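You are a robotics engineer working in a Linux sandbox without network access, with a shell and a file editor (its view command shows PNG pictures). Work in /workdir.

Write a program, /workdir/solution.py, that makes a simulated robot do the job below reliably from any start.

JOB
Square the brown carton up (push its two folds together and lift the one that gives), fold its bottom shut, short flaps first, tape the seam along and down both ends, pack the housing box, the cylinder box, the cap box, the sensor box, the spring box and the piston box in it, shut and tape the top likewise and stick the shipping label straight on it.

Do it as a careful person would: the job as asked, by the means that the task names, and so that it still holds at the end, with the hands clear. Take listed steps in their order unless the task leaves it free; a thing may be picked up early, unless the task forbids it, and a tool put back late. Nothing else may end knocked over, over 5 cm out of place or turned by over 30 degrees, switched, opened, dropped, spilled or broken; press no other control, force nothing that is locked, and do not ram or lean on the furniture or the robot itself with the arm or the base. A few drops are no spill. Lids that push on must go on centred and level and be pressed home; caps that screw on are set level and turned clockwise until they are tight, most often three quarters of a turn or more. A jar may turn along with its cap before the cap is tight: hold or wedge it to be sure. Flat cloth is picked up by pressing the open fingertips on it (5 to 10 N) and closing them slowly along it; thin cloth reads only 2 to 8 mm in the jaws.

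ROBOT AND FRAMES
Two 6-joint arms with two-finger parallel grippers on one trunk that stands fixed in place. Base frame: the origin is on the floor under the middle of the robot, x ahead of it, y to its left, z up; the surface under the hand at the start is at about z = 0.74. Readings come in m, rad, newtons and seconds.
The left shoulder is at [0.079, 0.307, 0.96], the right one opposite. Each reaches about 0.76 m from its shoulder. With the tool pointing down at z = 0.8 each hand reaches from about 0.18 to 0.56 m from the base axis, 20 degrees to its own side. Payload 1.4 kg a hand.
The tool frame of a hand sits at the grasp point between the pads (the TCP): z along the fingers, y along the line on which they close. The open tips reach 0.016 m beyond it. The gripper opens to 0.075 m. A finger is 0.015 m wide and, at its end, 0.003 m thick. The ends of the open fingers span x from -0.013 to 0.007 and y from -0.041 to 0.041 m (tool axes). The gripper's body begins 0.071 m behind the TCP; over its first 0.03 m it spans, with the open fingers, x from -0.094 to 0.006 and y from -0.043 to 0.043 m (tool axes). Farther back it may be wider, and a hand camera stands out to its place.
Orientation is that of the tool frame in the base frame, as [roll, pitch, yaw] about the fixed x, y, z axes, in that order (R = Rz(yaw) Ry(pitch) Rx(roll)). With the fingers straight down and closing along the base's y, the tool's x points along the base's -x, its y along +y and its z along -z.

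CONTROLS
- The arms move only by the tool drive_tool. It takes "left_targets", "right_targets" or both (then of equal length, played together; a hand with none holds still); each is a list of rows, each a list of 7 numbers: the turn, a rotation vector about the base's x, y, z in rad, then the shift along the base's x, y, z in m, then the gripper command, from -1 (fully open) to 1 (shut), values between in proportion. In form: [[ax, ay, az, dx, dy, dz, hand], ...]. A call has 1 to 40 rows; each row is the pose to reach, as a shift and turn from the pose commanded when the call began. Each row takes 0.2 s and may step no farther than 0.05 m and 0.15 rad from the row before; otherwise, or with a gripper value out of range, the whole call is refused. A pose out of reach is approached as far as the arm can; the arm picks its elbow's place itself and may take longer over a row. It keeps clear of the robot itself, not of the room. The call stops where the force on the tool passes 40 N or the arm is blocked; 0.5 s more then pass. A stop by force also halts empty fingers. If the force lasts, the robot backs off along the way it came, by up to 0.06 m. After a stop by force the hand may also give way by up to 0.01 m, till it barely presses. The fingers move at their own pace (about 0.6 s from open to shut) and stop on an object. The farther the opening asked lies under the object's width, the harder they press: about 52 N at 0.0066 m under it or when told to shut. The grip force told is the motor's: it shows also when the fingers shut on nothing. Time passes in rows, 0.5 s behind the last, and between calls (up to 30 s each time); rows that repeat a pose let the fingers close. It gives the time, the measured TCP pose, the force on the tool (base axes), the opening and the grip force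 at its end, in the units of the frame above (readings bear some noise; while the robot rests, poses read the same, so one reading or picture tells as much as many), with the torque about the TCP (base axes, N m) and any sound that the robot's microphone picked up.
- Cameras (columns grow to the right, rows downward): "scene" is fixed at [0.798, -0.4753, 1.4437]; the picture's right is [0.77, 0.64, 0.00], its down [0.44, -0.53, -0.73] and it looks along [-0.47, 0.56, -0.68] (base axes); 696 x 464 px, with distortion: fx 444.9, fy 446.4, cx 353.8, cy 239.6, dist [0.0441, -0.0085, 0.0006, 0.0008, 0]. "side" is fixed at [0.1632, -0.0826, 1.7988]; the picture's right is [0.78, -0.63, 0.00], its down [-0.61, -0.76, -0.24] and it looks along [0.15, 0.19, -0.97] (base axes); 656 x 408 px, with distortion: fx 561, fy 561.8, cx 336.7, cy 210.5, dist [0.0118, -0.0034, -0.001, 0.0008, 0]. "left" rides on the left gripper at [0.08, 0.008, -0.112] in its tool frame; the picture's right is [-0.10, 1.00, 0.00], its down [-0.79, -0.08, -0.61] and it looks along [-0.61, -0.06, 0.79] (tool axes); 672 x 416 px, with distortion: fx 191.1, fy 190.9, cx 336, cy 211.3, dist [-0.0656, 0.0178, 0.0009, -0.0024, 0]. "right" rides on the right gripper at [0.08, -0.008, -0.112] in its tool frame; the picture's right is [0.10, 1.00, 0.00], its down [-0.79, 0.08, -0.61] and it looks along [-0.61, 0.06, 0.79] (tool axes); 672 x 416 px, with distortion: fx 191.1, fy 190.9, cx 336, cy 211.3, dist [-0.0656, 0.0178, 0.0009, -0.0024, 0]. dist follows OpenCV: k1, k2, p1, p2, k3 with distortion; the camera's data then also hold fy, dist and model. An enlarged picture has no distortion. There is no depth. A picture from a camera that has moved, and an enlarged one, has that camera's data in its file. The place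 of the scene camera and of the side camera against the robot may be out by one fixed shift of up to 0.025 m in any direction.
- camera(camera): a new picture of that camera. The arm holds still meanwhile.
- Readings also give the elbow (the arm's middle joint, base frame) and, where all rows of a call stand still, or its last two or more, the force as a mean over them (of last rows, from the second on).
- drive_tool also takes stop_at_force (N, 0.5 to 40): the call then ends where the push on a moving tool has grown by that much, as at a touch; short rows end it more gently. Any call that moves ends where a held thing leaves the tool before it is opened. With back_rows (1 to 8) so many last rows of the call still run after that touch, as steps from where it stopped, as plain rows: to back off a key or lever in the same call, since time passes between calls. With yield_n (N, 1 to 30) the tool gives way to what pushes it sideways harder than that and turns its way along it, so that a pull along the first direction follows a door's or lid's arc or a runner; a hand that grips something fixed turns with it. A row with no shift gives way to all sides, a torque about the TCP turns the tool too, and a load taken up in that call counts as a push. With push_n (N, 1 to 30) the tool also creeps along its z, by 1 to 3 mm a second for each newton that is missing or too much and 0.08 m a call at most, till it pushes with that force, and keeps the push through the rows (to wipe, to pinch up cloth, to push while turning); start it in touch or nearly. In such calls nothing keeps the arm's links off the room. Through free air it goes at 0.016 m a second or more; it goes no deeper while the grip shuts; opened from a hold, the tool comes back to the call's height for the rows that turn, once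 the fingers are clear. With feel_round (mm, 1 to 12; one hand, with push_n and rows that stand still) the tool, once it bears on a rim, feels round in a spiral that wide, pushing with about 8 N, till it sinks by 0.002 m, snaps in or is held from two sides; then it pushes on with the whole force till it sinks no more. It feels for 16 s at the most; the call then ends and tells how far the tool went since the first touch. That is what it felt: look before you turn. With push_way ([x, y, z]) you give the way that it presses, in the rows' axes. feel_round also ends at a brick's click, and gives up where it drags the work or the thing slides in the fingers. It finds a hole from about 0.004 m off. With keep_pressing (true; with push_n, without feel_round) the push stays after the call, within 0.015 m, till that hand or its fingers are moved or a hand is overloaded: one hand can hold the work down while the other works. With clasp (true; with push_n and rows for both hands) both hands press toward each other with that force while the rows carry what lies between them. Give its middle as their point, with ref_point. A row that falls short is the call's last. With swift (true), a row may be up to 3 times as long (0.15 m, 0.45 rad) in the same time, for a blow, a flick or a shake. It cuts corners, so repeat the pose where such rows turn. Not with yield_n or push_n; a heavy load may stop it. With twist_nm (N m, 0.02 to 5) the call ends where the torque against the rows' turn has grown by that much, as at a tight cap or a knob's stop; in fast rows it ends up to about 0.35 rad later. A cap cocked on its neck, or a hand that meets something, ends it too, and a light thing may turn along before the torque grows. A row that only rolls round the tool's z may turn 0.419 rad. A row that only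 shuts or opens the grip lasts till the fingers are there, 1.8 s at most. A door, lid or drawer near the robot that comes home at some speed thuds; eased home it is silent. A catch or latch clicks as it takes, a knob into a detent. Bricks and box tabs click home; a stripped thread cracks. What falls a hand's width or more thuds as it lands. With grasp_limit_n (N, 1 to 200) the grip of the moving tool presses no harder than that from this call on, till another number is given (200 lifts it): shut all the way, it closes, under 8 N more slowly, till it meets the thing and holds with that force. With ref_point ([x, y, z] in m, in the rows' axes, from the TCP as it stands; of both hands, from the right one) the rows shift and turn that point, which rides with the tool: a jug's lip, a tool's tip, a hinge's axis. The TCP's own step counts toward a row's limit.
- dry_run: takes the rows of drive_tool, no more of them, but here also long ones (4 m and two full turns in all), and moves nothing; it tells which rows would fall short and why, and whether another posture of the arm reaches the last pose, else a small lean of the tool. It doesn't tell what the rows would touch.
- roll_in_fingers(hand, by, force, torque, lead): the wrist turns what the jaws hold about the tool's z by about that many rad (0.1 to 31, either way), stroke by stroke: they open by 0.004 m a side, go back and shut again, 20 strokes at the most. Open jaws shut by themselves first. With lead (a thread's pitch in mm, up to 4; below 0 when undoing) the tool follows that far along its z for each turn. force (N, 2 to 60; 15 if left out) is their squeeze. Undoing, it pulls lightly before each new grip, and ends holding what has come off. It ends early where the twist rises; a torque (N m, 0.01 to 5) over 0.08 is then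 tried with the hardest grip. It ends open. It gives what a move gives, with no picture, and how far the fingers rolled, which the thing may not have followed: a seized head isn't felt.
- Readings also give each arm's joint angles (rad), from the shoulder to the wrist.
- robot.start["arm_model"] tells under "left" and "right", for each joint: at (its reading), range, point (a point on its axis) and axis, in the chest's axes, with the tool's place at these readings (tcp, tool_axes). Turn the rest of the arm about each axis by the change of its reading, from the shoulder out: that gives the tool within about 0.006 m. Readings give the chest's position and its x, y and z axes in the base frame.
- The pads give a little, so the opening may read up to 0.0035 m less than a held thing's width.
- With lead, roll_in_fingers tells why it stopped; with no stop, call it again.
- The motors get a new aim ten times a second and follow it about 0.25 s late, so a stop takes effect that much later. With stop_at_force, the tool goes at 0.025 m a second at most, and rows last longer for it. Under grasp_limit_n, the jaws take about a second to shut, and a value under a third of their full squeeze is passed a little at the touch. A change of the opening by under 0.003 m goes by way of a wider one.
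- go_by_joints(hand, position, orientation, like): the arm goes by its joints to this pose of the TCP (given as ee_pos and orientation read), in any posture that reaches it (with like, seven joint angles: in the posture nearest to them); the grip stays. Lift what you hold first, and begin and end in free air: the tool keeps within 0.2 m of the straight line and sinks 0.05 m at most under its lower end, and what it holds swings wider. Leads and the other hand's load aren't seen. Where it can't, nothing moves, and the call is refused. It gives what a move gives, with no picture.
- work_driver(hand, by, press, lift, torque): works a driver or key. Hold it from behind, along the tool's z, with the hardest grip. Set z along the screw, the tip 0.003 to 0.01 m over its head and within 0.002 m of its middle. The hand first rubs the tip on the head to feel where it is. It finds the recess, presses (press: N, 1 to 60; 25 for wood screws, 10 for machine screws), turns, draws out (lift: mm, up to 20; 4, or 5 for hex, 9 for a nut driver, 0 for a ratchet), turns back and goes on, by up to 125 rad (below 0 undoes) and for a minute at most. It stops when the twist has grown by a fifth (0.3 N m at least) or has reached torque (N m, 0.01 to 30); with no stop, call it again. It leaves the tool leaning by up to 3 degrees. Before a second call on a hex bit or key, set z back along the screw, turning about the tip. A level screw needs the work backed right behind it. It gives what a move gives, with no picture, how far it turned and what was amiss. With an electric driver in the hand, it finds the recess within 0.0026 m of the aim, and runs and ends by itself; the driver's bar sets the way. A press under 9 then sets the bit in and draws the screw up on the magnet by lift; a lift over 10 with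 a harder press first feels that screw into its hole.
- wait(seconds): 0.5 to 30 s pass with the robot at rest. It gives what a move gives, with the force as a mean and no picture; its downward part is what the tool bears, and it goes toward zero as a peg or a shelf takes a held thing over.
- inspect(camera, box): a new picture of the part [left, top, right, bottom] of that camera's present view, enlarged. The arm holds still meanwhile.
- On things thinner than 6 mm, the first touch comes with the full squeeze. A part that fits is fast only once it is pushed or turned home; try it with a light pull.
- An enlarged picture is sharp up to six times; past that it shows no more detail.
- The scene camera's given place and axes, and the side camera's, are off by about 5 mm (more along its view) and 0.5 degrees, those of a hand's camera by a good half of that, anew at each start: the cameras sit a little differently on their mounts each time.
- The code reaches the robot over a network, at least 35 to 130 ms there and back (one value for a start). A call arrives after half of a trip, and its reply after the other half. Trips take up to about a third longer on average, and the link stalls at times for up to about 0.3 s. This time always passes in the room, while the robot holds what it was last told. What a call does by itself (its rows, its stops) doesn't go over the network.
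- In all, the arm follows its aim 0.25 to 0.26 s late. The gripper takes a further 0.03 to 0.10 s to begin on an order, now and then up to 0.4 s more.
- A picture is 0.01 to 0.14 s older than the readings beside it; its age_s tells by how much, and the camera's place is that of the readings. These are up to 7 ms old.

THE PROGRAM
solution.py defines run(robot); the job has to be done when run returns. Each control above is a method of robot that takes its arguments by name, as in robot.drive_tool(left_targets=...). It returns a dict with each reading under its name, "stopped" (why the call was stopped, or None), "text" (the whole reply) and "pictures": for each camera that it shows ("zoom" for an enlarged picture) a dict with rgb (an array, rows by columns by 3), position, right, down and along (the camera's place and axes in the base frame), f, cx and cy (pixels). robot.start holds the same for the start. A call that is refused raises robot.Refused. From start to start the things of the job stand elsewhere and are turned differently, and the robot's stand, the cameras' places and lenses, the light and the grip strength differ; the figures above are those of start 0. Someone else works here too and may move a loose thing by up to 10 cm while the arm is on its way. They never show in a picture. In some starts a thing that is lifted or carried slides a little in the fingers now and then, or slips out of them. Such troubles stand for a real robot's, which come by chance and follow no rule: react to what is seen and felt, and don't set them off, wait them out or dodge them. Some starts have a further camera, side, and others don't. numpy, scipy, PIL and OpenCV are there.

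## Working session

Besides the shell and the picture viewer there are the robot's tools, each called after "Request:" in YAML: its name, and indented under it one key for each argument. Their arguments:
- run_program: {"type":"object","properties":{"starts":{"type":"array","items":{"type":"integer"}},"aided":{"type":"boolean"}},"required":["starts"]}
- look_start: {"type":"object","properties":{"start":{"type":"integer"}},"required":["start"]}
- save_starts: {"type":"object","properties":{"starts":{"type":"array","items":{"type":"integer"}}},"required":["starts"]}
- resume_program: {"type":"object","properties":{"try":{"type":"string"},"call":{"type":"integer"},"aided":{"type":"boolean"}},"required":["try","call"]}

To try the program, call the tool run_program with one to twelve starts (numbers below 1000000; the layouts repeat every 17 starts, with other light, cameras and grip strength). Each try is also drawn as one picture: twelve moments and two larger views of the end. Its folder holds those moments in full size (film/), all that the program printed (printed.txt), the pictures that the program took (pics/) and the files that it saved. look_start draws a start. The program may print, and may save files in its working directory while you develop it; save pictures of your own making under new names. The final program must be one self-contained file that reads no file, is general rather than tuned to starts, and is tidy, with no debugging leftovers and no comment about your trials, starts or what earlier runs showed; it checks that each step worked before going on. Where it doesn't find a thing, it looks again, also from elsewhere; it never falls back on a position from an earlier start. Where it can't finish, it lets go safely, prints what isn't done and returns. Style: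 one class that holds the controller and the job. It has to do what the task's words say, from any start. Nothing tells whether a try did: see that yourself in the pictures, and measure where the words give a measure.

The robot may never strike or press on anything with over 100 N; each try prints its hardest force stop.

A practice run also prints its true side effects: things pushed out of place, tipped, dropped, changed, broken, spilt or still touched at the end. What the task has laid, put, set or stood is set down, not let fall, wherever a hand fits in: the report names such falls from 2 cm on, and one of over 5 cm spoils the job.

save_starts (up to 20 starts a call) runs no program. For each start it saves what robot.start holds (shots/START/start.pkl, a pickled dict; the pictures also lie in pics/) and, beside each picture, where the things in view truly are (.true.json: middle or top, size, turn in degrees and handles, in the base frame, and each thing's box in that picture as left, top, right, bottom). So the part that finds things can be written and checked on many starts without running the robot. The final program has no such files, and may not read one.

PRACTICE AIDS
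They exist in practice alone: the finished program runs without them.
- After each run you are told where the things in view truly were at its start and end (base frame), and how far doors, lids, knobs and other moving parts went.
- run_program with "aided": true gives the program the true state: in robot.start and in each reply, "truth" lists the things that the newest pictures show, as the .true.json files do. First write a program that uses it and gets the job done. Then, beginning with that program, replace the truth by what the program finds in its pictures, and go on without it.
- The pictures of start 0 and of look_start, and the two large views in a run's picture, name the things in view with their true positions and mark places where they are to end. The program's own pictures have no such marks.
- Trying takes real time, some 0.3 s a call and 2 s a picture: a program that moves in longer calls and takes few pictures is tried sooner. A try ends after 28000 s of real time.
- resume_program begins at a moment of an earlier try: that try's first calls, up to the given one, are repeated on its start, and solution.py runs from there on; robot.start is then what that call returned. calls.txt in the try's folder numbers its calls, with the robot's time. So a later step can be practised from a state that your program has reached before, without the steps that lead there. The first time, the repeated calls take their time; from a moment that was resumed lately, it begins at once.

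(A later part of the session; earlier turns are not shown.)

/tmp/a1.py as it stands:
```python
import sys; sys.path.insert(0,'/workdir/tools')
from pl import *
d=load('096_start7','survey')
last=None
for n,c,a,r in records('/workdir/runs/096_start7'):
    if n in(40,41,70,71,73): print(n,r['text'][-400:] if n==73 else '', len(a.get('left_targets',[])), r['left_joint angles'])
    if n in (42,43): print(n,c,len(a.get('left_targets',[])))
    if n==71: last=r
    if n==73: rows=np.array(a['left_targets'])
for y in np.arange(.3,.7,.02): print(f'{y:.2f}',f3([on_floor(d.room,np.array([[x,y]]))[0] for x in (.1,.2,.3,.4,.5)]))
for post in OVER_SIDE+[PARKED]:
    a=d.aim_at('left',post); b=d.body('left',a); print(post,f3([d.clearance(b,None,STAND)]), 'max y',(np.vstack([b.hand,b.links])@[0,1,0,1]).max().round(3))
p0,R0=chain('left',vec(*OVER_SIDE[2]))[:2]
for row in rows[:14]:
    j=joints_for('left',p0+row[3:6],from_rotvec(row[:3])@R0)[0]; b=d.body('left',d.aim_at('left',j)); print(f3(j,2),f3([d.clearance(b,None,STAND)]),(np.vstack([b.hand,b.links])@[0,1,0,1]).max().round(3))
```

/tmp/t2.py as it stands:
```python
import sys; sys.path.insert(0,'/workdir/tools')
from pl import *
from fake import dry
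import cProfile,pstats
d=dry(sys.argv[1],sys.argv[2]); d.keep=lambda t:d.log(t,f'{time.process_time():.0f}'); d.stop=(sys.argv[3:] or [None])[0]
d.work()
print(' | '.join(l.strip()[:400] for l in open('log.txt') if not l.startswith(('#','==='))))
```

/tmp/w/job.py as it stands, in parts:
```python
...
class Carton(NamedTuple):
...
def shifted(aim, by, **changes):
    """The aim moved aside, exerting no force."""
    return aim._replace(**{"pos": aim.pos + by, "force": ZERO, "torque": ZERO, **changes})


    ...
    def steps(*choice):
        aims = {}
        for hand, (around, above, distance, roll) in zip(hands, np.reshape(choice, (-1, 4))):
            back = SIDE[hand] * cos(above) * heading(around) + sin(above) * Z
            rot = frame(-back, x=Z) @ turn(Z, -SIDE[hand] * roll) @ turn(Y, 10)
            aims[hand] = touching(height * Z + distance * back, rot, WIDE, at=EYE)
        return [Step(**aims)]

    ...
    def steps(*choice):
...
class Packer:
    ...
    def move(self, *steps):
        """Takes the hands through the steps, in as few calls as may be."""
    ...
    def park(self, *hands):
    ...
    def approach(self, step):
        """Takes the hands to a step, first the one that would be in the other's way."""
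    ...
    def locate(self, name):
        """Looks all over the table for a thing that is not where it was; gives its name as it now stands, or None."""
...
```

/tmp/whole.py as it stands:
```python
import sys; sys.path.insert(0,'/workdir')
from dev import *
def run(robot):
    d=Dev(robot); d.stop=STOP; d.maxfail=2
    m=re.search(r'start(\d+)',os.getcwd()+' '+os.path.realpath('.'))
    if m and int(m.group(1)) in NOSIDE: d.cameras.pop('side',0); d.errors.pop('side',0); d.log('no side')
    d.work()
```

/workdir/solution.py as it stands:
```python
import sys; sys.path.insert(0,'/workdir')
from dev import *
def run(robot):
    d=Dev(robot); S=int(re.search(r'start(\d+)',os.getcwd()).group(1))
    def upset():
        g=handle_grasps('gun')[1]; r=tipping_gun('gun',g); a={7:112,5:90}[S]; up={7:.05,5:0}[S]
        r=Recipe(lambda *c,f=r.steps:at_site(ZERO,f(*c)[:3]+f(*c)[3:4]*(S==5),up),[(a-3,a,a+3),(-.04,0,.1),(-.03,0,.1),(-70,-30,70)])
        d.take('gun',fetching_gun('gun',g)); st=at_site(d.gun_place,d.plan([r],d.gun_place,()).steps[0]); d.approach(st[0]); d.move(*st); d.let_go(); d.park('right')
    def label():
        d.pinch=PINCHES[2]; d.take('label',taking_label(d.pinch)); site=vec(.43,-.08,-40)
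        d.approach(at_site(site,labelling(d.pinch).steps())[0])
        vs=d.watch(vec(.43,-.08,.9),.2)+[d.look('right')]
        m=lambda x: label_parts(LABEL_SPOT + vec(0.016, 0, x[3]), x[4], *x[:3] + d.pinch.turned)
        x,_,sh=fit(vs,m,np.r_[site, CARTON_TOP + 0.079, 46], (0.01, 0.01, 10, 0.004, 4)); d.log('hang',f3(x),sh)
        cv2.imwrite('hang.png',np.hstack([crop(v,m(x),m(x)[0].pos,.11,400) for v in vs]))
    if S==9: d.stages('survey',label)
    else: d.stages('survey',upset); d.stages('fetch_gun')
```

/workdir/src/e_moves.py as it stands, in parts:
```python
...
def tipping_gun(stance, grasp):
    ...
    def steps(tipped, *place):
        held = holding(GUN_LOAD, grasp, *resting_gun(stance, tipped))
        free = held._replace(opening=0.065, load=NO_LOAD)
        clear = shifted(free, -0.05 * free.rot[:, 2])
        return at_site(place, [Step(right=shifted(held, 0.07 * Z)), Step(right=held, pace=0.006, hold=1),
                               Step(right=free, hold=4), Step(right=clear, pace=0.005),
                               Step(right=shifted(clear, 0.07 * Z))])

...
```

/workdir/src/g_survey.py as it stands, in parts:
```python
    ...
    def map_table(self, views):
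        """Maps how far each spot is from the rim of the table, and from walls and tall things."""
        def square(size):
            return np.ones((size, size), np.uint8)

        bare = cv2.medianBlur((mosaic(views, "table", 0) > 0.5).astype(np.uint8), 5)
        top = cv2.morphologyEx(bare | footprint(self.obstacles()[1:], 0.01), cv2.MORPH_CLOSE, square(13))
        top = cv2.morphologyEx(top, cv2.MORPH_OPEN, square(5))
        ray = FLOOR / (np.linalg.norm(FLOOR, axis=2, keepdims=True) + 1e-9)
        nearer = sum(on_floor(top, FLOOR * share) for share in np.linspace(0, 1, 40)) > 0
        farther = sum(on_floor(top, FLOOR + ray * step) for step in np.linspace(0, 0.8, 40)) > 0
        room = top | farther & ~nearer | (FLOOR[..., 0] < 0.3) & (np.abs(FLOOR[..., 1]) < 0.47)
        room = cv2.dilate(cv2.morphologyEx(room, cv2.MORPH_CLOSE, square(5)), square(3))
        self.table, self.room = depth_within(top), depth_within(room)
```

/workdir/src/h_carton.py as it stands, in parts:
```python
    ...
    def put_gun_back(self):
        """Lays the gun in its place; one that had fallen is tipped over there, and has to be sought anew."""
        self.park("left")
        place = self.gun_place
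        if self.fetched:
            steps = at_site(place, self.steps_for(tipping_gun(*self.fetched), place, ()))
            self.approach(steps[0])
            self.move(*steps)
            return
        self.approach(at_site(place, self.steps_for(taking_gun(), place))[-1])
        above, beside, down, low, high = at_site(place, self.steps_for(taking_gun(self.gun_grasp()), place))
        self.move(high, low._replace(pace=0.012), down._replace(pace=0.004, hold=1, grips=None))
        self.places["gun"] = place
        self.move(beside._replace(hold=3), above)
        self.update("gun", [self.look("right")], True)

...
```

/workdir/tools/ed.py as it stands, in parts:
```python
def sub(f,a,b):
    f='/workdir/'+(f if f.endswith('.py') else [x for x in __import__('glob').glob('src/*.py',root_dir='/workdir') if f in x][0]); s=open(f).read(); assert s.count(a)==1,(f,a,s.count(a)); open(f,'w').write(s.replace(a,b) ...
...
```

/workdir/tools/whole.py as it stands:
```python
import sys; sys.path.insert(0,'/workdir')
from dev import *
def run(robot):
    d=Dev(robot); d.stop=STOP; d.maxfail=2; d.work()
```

```bash
cd /workdir && cat src/d_aims.py; grep -n "^FLOOR" -B1 -A2 src/*.py
```

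```text
# ---------------------------------------------------------------- what the hands aim for

# What a hand carries: its name, balls, weight and centre of gravity in the tool frame, and the squeeze it may get.
FULL_SQUEEZE, BOX_SQUEEZE = 200, 28
Load = namedtuple("Load", "name balls weight centre squeeze", defaults=(FULL_SQUEEZE,))
NO_LOAD = Load("", np.zeros((0, 4)), 0, ZERO)

# A true pose of the tool, its opening, the force that it exerts at a point of its own frame, and a torque.
Aim = namedtuple("Aim", "pos rot opening force at torque load", defaults=(0, ZERO, TIP, ZERO, NO_LOAD))

# Aims that the hands reach together, at `pace` metres a row, and keep for `hold` rows. `grips` is the width of what
# they must then have between their fingers, and `short` how far above the aims they may stay at most.
# An `exact` step is corrected by the readings.
Step = namedtuple("Step", "left right pace hold grips short exact", defaults=(None, None, 0.03, 0, None, None, False))

# A function that gives steps in the frame of a site, and its arguments' least, best and greatest values.
Recipe = namedtuple("Recipe", "steps choices")
Plan = namedtuple("Plan", "margin site steps costs")

# An arm as balls: the hand with its load where it truly is, the hand where it is told to go, and the links;
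# and the room that its joints have left, in radians.
Body = namedtuple("Body", "hand told links room")


def hull(points):
    return cv2.approxPolyDP(cv2.convexHull(np.float32(points)[:, :2].copy()), 0.002, True)[:, 0]


def rim_balls(carton):
    """Balls round the foot of the carton's outline, in the frame of its site."""
    corners = np.vstack([part.shape.starts @ part.rot.T + part.pos for part in carton._replace(site=ZERO).parts()])
    points = np.vstack(np.linspace(hull(corners), np.roll(hull(corners), 1, 0), 12))
    return np.array([(*point, TABLE + z, 0.005) for point in points for z in (0.003, 0.033)])


def shadow(balls, height):
    """An upright solid round those of the balls that reach below this height."""
    rings = [ball[:3] + ball[3] * heading(angle) for ball in balls if ball[2] - ball[3] < height
             for angle in range(0, 360, 45)]
    return Part(prism(hull(rings), 0, height), ZERO, np.eye(3), "")


def touching(point, rot, opening=0, force=ZERO, at=TIP, torque=ZERO, load=NO_LOAD):
    """The aim that brings the tool's point `at` to the given point."""
    return Aim(point - rot @ at, rot, opening, force, at, torque, load)


def shifted(aim, by, **changes):
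    """The aim moved aside, exerting no force."""
    return aim._replace(**{"pos": aim.pos + by, "force": ZERO, "torque": ZERO, **changes})


def blend(start, end, share):
    pos, force, at, torque = (getattr(start, name) * (1 - share) + getattr(end, name) * share
                              for name in ("pos", "force", "at", "torque"))
    rot = from_rotvec(share * to_rotvec(end.rot @ start.rot.T)) @ start.rot
    return Aim(pos, rot, end.opening, force, at, torque, end.load)


def loaded(hand, aim, joints):
    """The joint angles to ask for in place of these, so that the soft joints bear the aim's load and force."""
    joints = np.clip(joints, *JOINT_RANGE.T)
    if not (aim.force.any() or aim.load.weight):
        return joints
    arm, weight = chain(hand, joints), aim.load.weight * Z
    moments = (aim.torque + cross(arm.rot @ aim.at, aim.force) + cross(arm.rot @ aim.load.centre, weight)
               + cross((arm.tcp - arm.points).T, aim.force + weight).T)
    return joints + (arm.axes * moments).sum(1) / JOINT_STIFFNESS


def aims_of(step):
    return {hand: aim for hand, aim in zip(HANDS, step) if aim}


def at_site(site, steps, height=0.0):
    """Steps given in the frame of a site on the table (x, y, yaw), in the base frame."""
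    origin, rot = vec(*site[:2], height), turn(Z, site[2])
    return [step._replace(**{hand: aim._replace(pos=origin + rot @ aim.pos, rot=rot @ aim.rot,
                                                force=rot @ aim.force, torque=rot @ aim.torque)
                             for hand, aim in aims_of(step).items()}) for step in steps]


def seen_from(site, other):
    """One site in the frame of another."""
    return vec(*(turn(Z, -site[2])[:2, :2] @ np.subtract(other, site)[:2]), wrap(other[2] - site[2]))


def alike(site, other):
    return np.abs(seen_from(site, other) / (0.012, 0.012, 8)).max() < 1


def planes(parts):
    """The parts' faces in the base frame: normals, offsets, and where each part's sides and its two ends begin."""
    normals = [part.shape.normals @ part.rot.T for part in parts]
    return (np.vstack(normals), np.concatenate([part.shape.offsets + n @ part.pos for part, n in zip(parts, normals)]),
            np.cumsum([0] + [count for n in normals for count in (len(n) - 2, 2)])[:-1])


def gap(balls, solids):
    """A lower bound of the distance between balls and the solids with these planes."""
    normals, offsets, starts = solids
    beyond = np.maximum.reduceat(balls[:, :3] @ normals.T - offsets, starts, axis=1)
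    most, least = np.maximum(beyond[:, ::2], beyond[:, 1::2]), np.minimum(beyond[:, ::2], beyond[:, 1::2])
    return (np.where(least > 0, np.hypot(most, least), most) - balls[:, 3:]).min()


BEAM = Part(block(-0.13, 0.13, -0.46, 0.46, 0.86, 0.9), np.zeros(3), np.eye(3), "")
POLE = Part(disc(0, 0, 0.01, 0, 2), np.zeros(3), np.eye(3), "")
STAND = planes([BEAM, POLE, BEAM._replace(shape=block(-0.13, 0.146, -0.46, 0.46, 0.6, 0.85))])
TABLE_TOP = Part(block(-1, 2, -2, 2, 0, TABLE - 0.02), np.zeros(3), np.eye(3), "")
EASE = 0.012
PARKED = vec(-0.25, -0.1, 1.9, 1.34, 1.57, -0.25)
OVER_MIDDLE = [(0.9, 0.45, 1.3, 1.3, 1.57, 0.9), (1.0, 0.5, 1.4, 1.3, 2.2, 0.3), (0.8, 0.5, 1.3, 1.2, 1.7, -1.5),
               (-0.2, -0.4, 2.7, 0.0, 0.8, -0.7), (0.5, 0.2, 2.3, -0.2, 0.9, 1.0), (-0.1, 0.4, 2.0, 1.2, 1.1, 0.8)]
OVER_SIDE = [(-0.25, 0.0, 1.75, 1.35, 1.57, 0.1), (-0.2, -0.1, 1.9, 1.3, 1.7, 1.7), (0.1, -0.2, 2.5, 0.5, 2.3, -1.0)]

# How far the readings may be out. An arm: its joints' zeros, its camera's mount and its own mount.
ARM_DOUBT = np.repeat([0.015, 0.05, 0.0012, 0.005, 0.006, 0.007], 3)
CAMERA_DOUBT = np.repeat([0.02, 0.01], 3)
VIEW_DOUBT = np.repeat([0.0008, 0.003], 3)
PLACE_DOUBT = vec(0.03, 0.03, 10)


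src/c_vision.py-403-CELL = 0.01
src/c_vision.py:404:FLOOR = np.stack(np.meshgrid(np.arange(-0.3, 1.0, CELL), np.arange(-0.9, 0.9, CELL), indexing="ij"), -1)
src/c_vision.py-405-
src/c_vision.py-406-
```

```bash
cd /workdir && cat tools/ed.py | head -20; python3 - <<'E'
import sys; sys.path.insert(0,'tools')
from ed import *
sub('d_aims',"OVER_SIDE = [(-0.25, 0.0, 1.75, 1.35, 1.57, 0.1), (-0.2, -0.1, 1.9, 1.3, 1.7, 1.7), (0.1, -0.2, 2.5, 0.5, 2.3, -1.0)]","OVER_SIDE = [(-0.2, 0.0, 1.75, 1.35, 1.57, 0.1), (-0.2, -0.1, 1.9, 1.3, 1.7, 1.7), (0.2, -0.2, 2.5, 0.5, 2.3, -1.0)]")
sub('g_survey',"""        room = top | farther & ~nearer | (FLOOR[..., 0] < 0.3) & (np.abs(FLOOR[..., 1]) < 0.47)
""","""        round_robot = (FLOOR[..., 0] < 0.3) & (np.abs(FLOOR[..., 1]) < np.where(top.any(0), 0.47, 0.43))
        room = top | farther & ~nearer | round_robot
""")
sub('h_carton',"""            self.approach(steps[0])
            self.move(*steps)
            return
""","""            self.approach(steps[0])
            self.move(*steps)
            self.places[self.fetched[0]] = place
            self.park("right")
            self.locate("gun")
            return
""")
sub('e_moves',"Step(right=shifted(clear, 0.07 * Z))])","Step(right=shifted(clear, 0.09 * Z))])")
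E
cd /tmp/w && python3 /tmp/a1.py | grep "max y"; time python3 /tmp/t2.py 085_start73 survey | cut -c1-1200
```

```text
def sub(f,a,b):
    f='/workdir/'+(f if f.endswith('.py') else [x for x in __import__('glob').glob('src/*.py',root_dir='/workdir') if f in x][0]); s=open(f).read(); assert s.count(a)==1,(f,a,s.count(a)); open(f,'w').write(s.replace(a,b))
def cut(f,a,b,new=''):
    """replace from a up to (not including) b; b=None: to the end"""
    f='/workdir/'+(f if f.endswith('.py') else [x for x in __import__('glob').glob('src/*.py',root_dir='/workdir') if f in x][0]); s=open(f).read(); assert s.count(a)==1,(f,a,s.count(a)); i=s.index(a); j=s.index(b,i+1) if b else len(s); open(f,'w').write(s[:i]+new+s[j:]); return s[i:j]
(-0.2, 0.0, 1.75, 1.35, 1.57, 0.1) [0.016] max y 0.426
(-0.2, -0.1, 1.9, 1.3, 1.7, 1.7) [0.016] max y 0.427
(0.2, -0.2, 2.5, 0.5, 2.3, -1.0) [0.025] max y 0.418
[-0.25 -0.1   1.9   1.34  1.57 -0.25] [0.018] max y 0.424
Trouble: the carton did not open
Trouble: the left hand does not get down to where it shouldTraceback (most recent call last):
  File "/tmp/t2.py", line 6, in <module>
    d.work()
    ~~~~~~^^
  File "/workdir/dev.py", line 100, in work
    try: super().work(); s.log('END',[w for w,_ in s.undone()][:1])
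         ~~~~~~~~~~~~^^
  File "/tmp/w/job.py", line 2254, in work
    sound = any(self.attempt(each) for each in (action, self.recover, self.recover, self.recover))
  File "/tmp/w/job.py", line 2254, in <genexpr>
    sound = any(self.attempt(each) for each in (action, self.recover, self.recover, self.recover))
                ~~~~~~~~~~~~^^^^^^
  File "/workdir/dev.py", line 93, in attempt
    ok=super().attempt(act)
  File "/tmp/w/job.py", line 2243, in attempt
    action()
    ~~~~~~^^
  File "/workdir/dev.py", line 88, in act
    try: action()
         ~~~~~~^^
  File "/tmp/w/job.py", line 2084, in seal
    self.tape()
    ~~~~~~~~~^^
  File "/tmp/w/job.py", line 2098, in tape
    above, hold, *steps = at_site(site, self.steps_for(taping(centre, self.gun_grasp()), site))
                                                                      ~~~~~~~~~~~~~~^^
  File "/workdir/dev.py", line 111, in gun_grasp
    def gun_grasp(s): s.grasp=super().gun_grasp(); return s.grasp
                              ~~~~~~~~~~~~~~~~~^^
  File "/tmp/w/job.py", line 2043, in gun_grasp
    return self.true_grasp("right", gun_parts("gun", 0, 0, 0), GUN_GRASP)
           ~~~~~~~~~~~~~~~^^^^^^^^^^^^^^^^^^^^^^^^^^^^^^^^^^^^^^^^^^^^^^^
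TypeError: Dry.true_grasp() missing 1 required positional argument: 'g'

real	0m55.851s
user	0m55.706s
sys	0m0.125s
```

```bash
cd /workdir && cat tools/fake.py
```

```text
"""kinematic stand-in robot, for catching errors offline"""
import sys; sys.path.insert(0,'/workdir')
from dev import *
class Fake:
    Refused=ValueError
    def __init__(s,start): s.start=start; s.st={**start,'text':'','stopped':None}; s.rows=0
    def drive_tool(s,**k):
        s.st=dict(s.st)
        for h in HANDS:
            if h+'_targets' in k:
                T=np.array(k[h+'_targets']); T0=np.r_[[np.zeros(7)],T]
                assert len(T)<=40 and np.linalg.norm(np.diff(T0[:,3:6],axis=0),axis=1).max()<=.05 and max(np.linalg.norm(to_rotvec(from_rotvec(a[:3])@from_rotvec(b[:3]).T)) for a,b in zip(T0,T0[1:]))<=.15 and abs(T[:,6]).max()<=1
                r=T[-1]; s.st[h+'_ee_pos']=s.st[h+'_ee_pos']+r[3:6]; s.st[h+'_orientation']=Rotation.from_matrix(from_rotvec(r[:3])@Rotation.from_euler('xyz',s.st[h+'_orientation']).as_matrix()).as_euler('xyz'); s.st[h+'_opening']=(1-r[6])*WIDE/2
        s.st['time_s']+=.2*len(T)+.6; return s.st
    def camera(s,**k): return s.st
    wait=go_by_joints=camera
class Dry(Dev):
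    """no vision: everything is as expected"""
    def look(s,c): return None
    def move(s,*st): super().move(*(x._replace(grips=None,exact=False) for x in st))
    def watch(s,*a): return []
    def fit_carton(s,views,c,w): return c,.9
    def true_grasp(s,h,v,p,g): return g
    def keep(s,t): pass
    def merit(s,v,c,sh): return sh
    spans=0
    def span(s): s.spans+=1; return .37-.015*(1-s.spans%2)
    def note(s,*a): return ''
    def update(s,*a,**k): return True
    def tape_profile(s,v): return np.ones(3)
    def refind(s,v,m,g,*a): return g,.9
import dev
dev.fit=lambda v,m,g,*a,**k:(np.array(g),0,.9)
def dry(run,tag='re'):
    os.makedirs(f'/tmp/mock/{run}',exist_ok=True); os.chdir(f'/tmp/mock/{run}')
    d=Dry(None,f'/workdir/runs/{run}/state_{tag}.pkl'); d.robot=Fake({**d.readings,'pictures':{}})
    if tag=='re': d.carton=flat_carton(*d.places['carton'])
    d.sent={h:d.read_pose(h) for h in HANDS}; d.aims={h:Aim(*d.true_pose(h),d.aims[h].opening,load=d.aims[h].load) for h in HANDS}; return d
```

```bash
cd /workdir && sed -i 's/def true_grasp(s,h,v,p,g): return g/def true_grasp(s,h,p,g): return g/; s/x._replace(grips=None,exact=False)/x._replace(grips=None,exact=False,short=None)/' tools/fake.py && cd /tmp/w && time python3 /tmp/t2.py 085_start73 survey 2>&1 | tail -8| cut -c1-1200; cd /workdir; (cat /tmp/whole.py | sed 's/maxfail=2/maxfail=6/'; echo "STOP=None; NOSIDE=(123,128)") > solution.py; cp -r src /tmp/src_097
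```

```text
Trouble: the carton did not open
touch left -21.7 | touch right -19.3 | FAIL square_up RuntimeError('the carton did not open') square_up:1944 | fail50 3 | recover55 3 | plan tucking pinchin danglin m12 [417 64 -85] 5s | stand_up 9 | plan tucking pinchin towing. m12 [414 62 -85] 4s | tuck_bottom 14 | plan shuttin taping. rolling rolling towing. m7 [411 -103 -48] 29s | seal-bottom 54 | lay_down 56 | turn_upright 58 | plan stowing stowing stowing stowing stowing stowing towing. m15 [410 0 -40] 0s | plan taking_ m-5  0s | pack-housing 59 | pack-cylinder 59 | pack-cap 60 | pack-sensor 60 | pack-spring 61 | pack-piston 61 | plan tucking towing. m12 [369 34 -84] 4s | tuck_top 65 | plan shuttin taping. labelli towing. m5 [431 -69 -41] 44s | plan taping. m6  3s | plan taping. m6  3s | seal-top 122 | plan labelli m-0  0s | plan taking_ m-24  0s | lay_label 122 | press_label 123 | park-left-right 123 | END []
real	2m3.119s
user	2m2.700s
sys	0m0.243s
```

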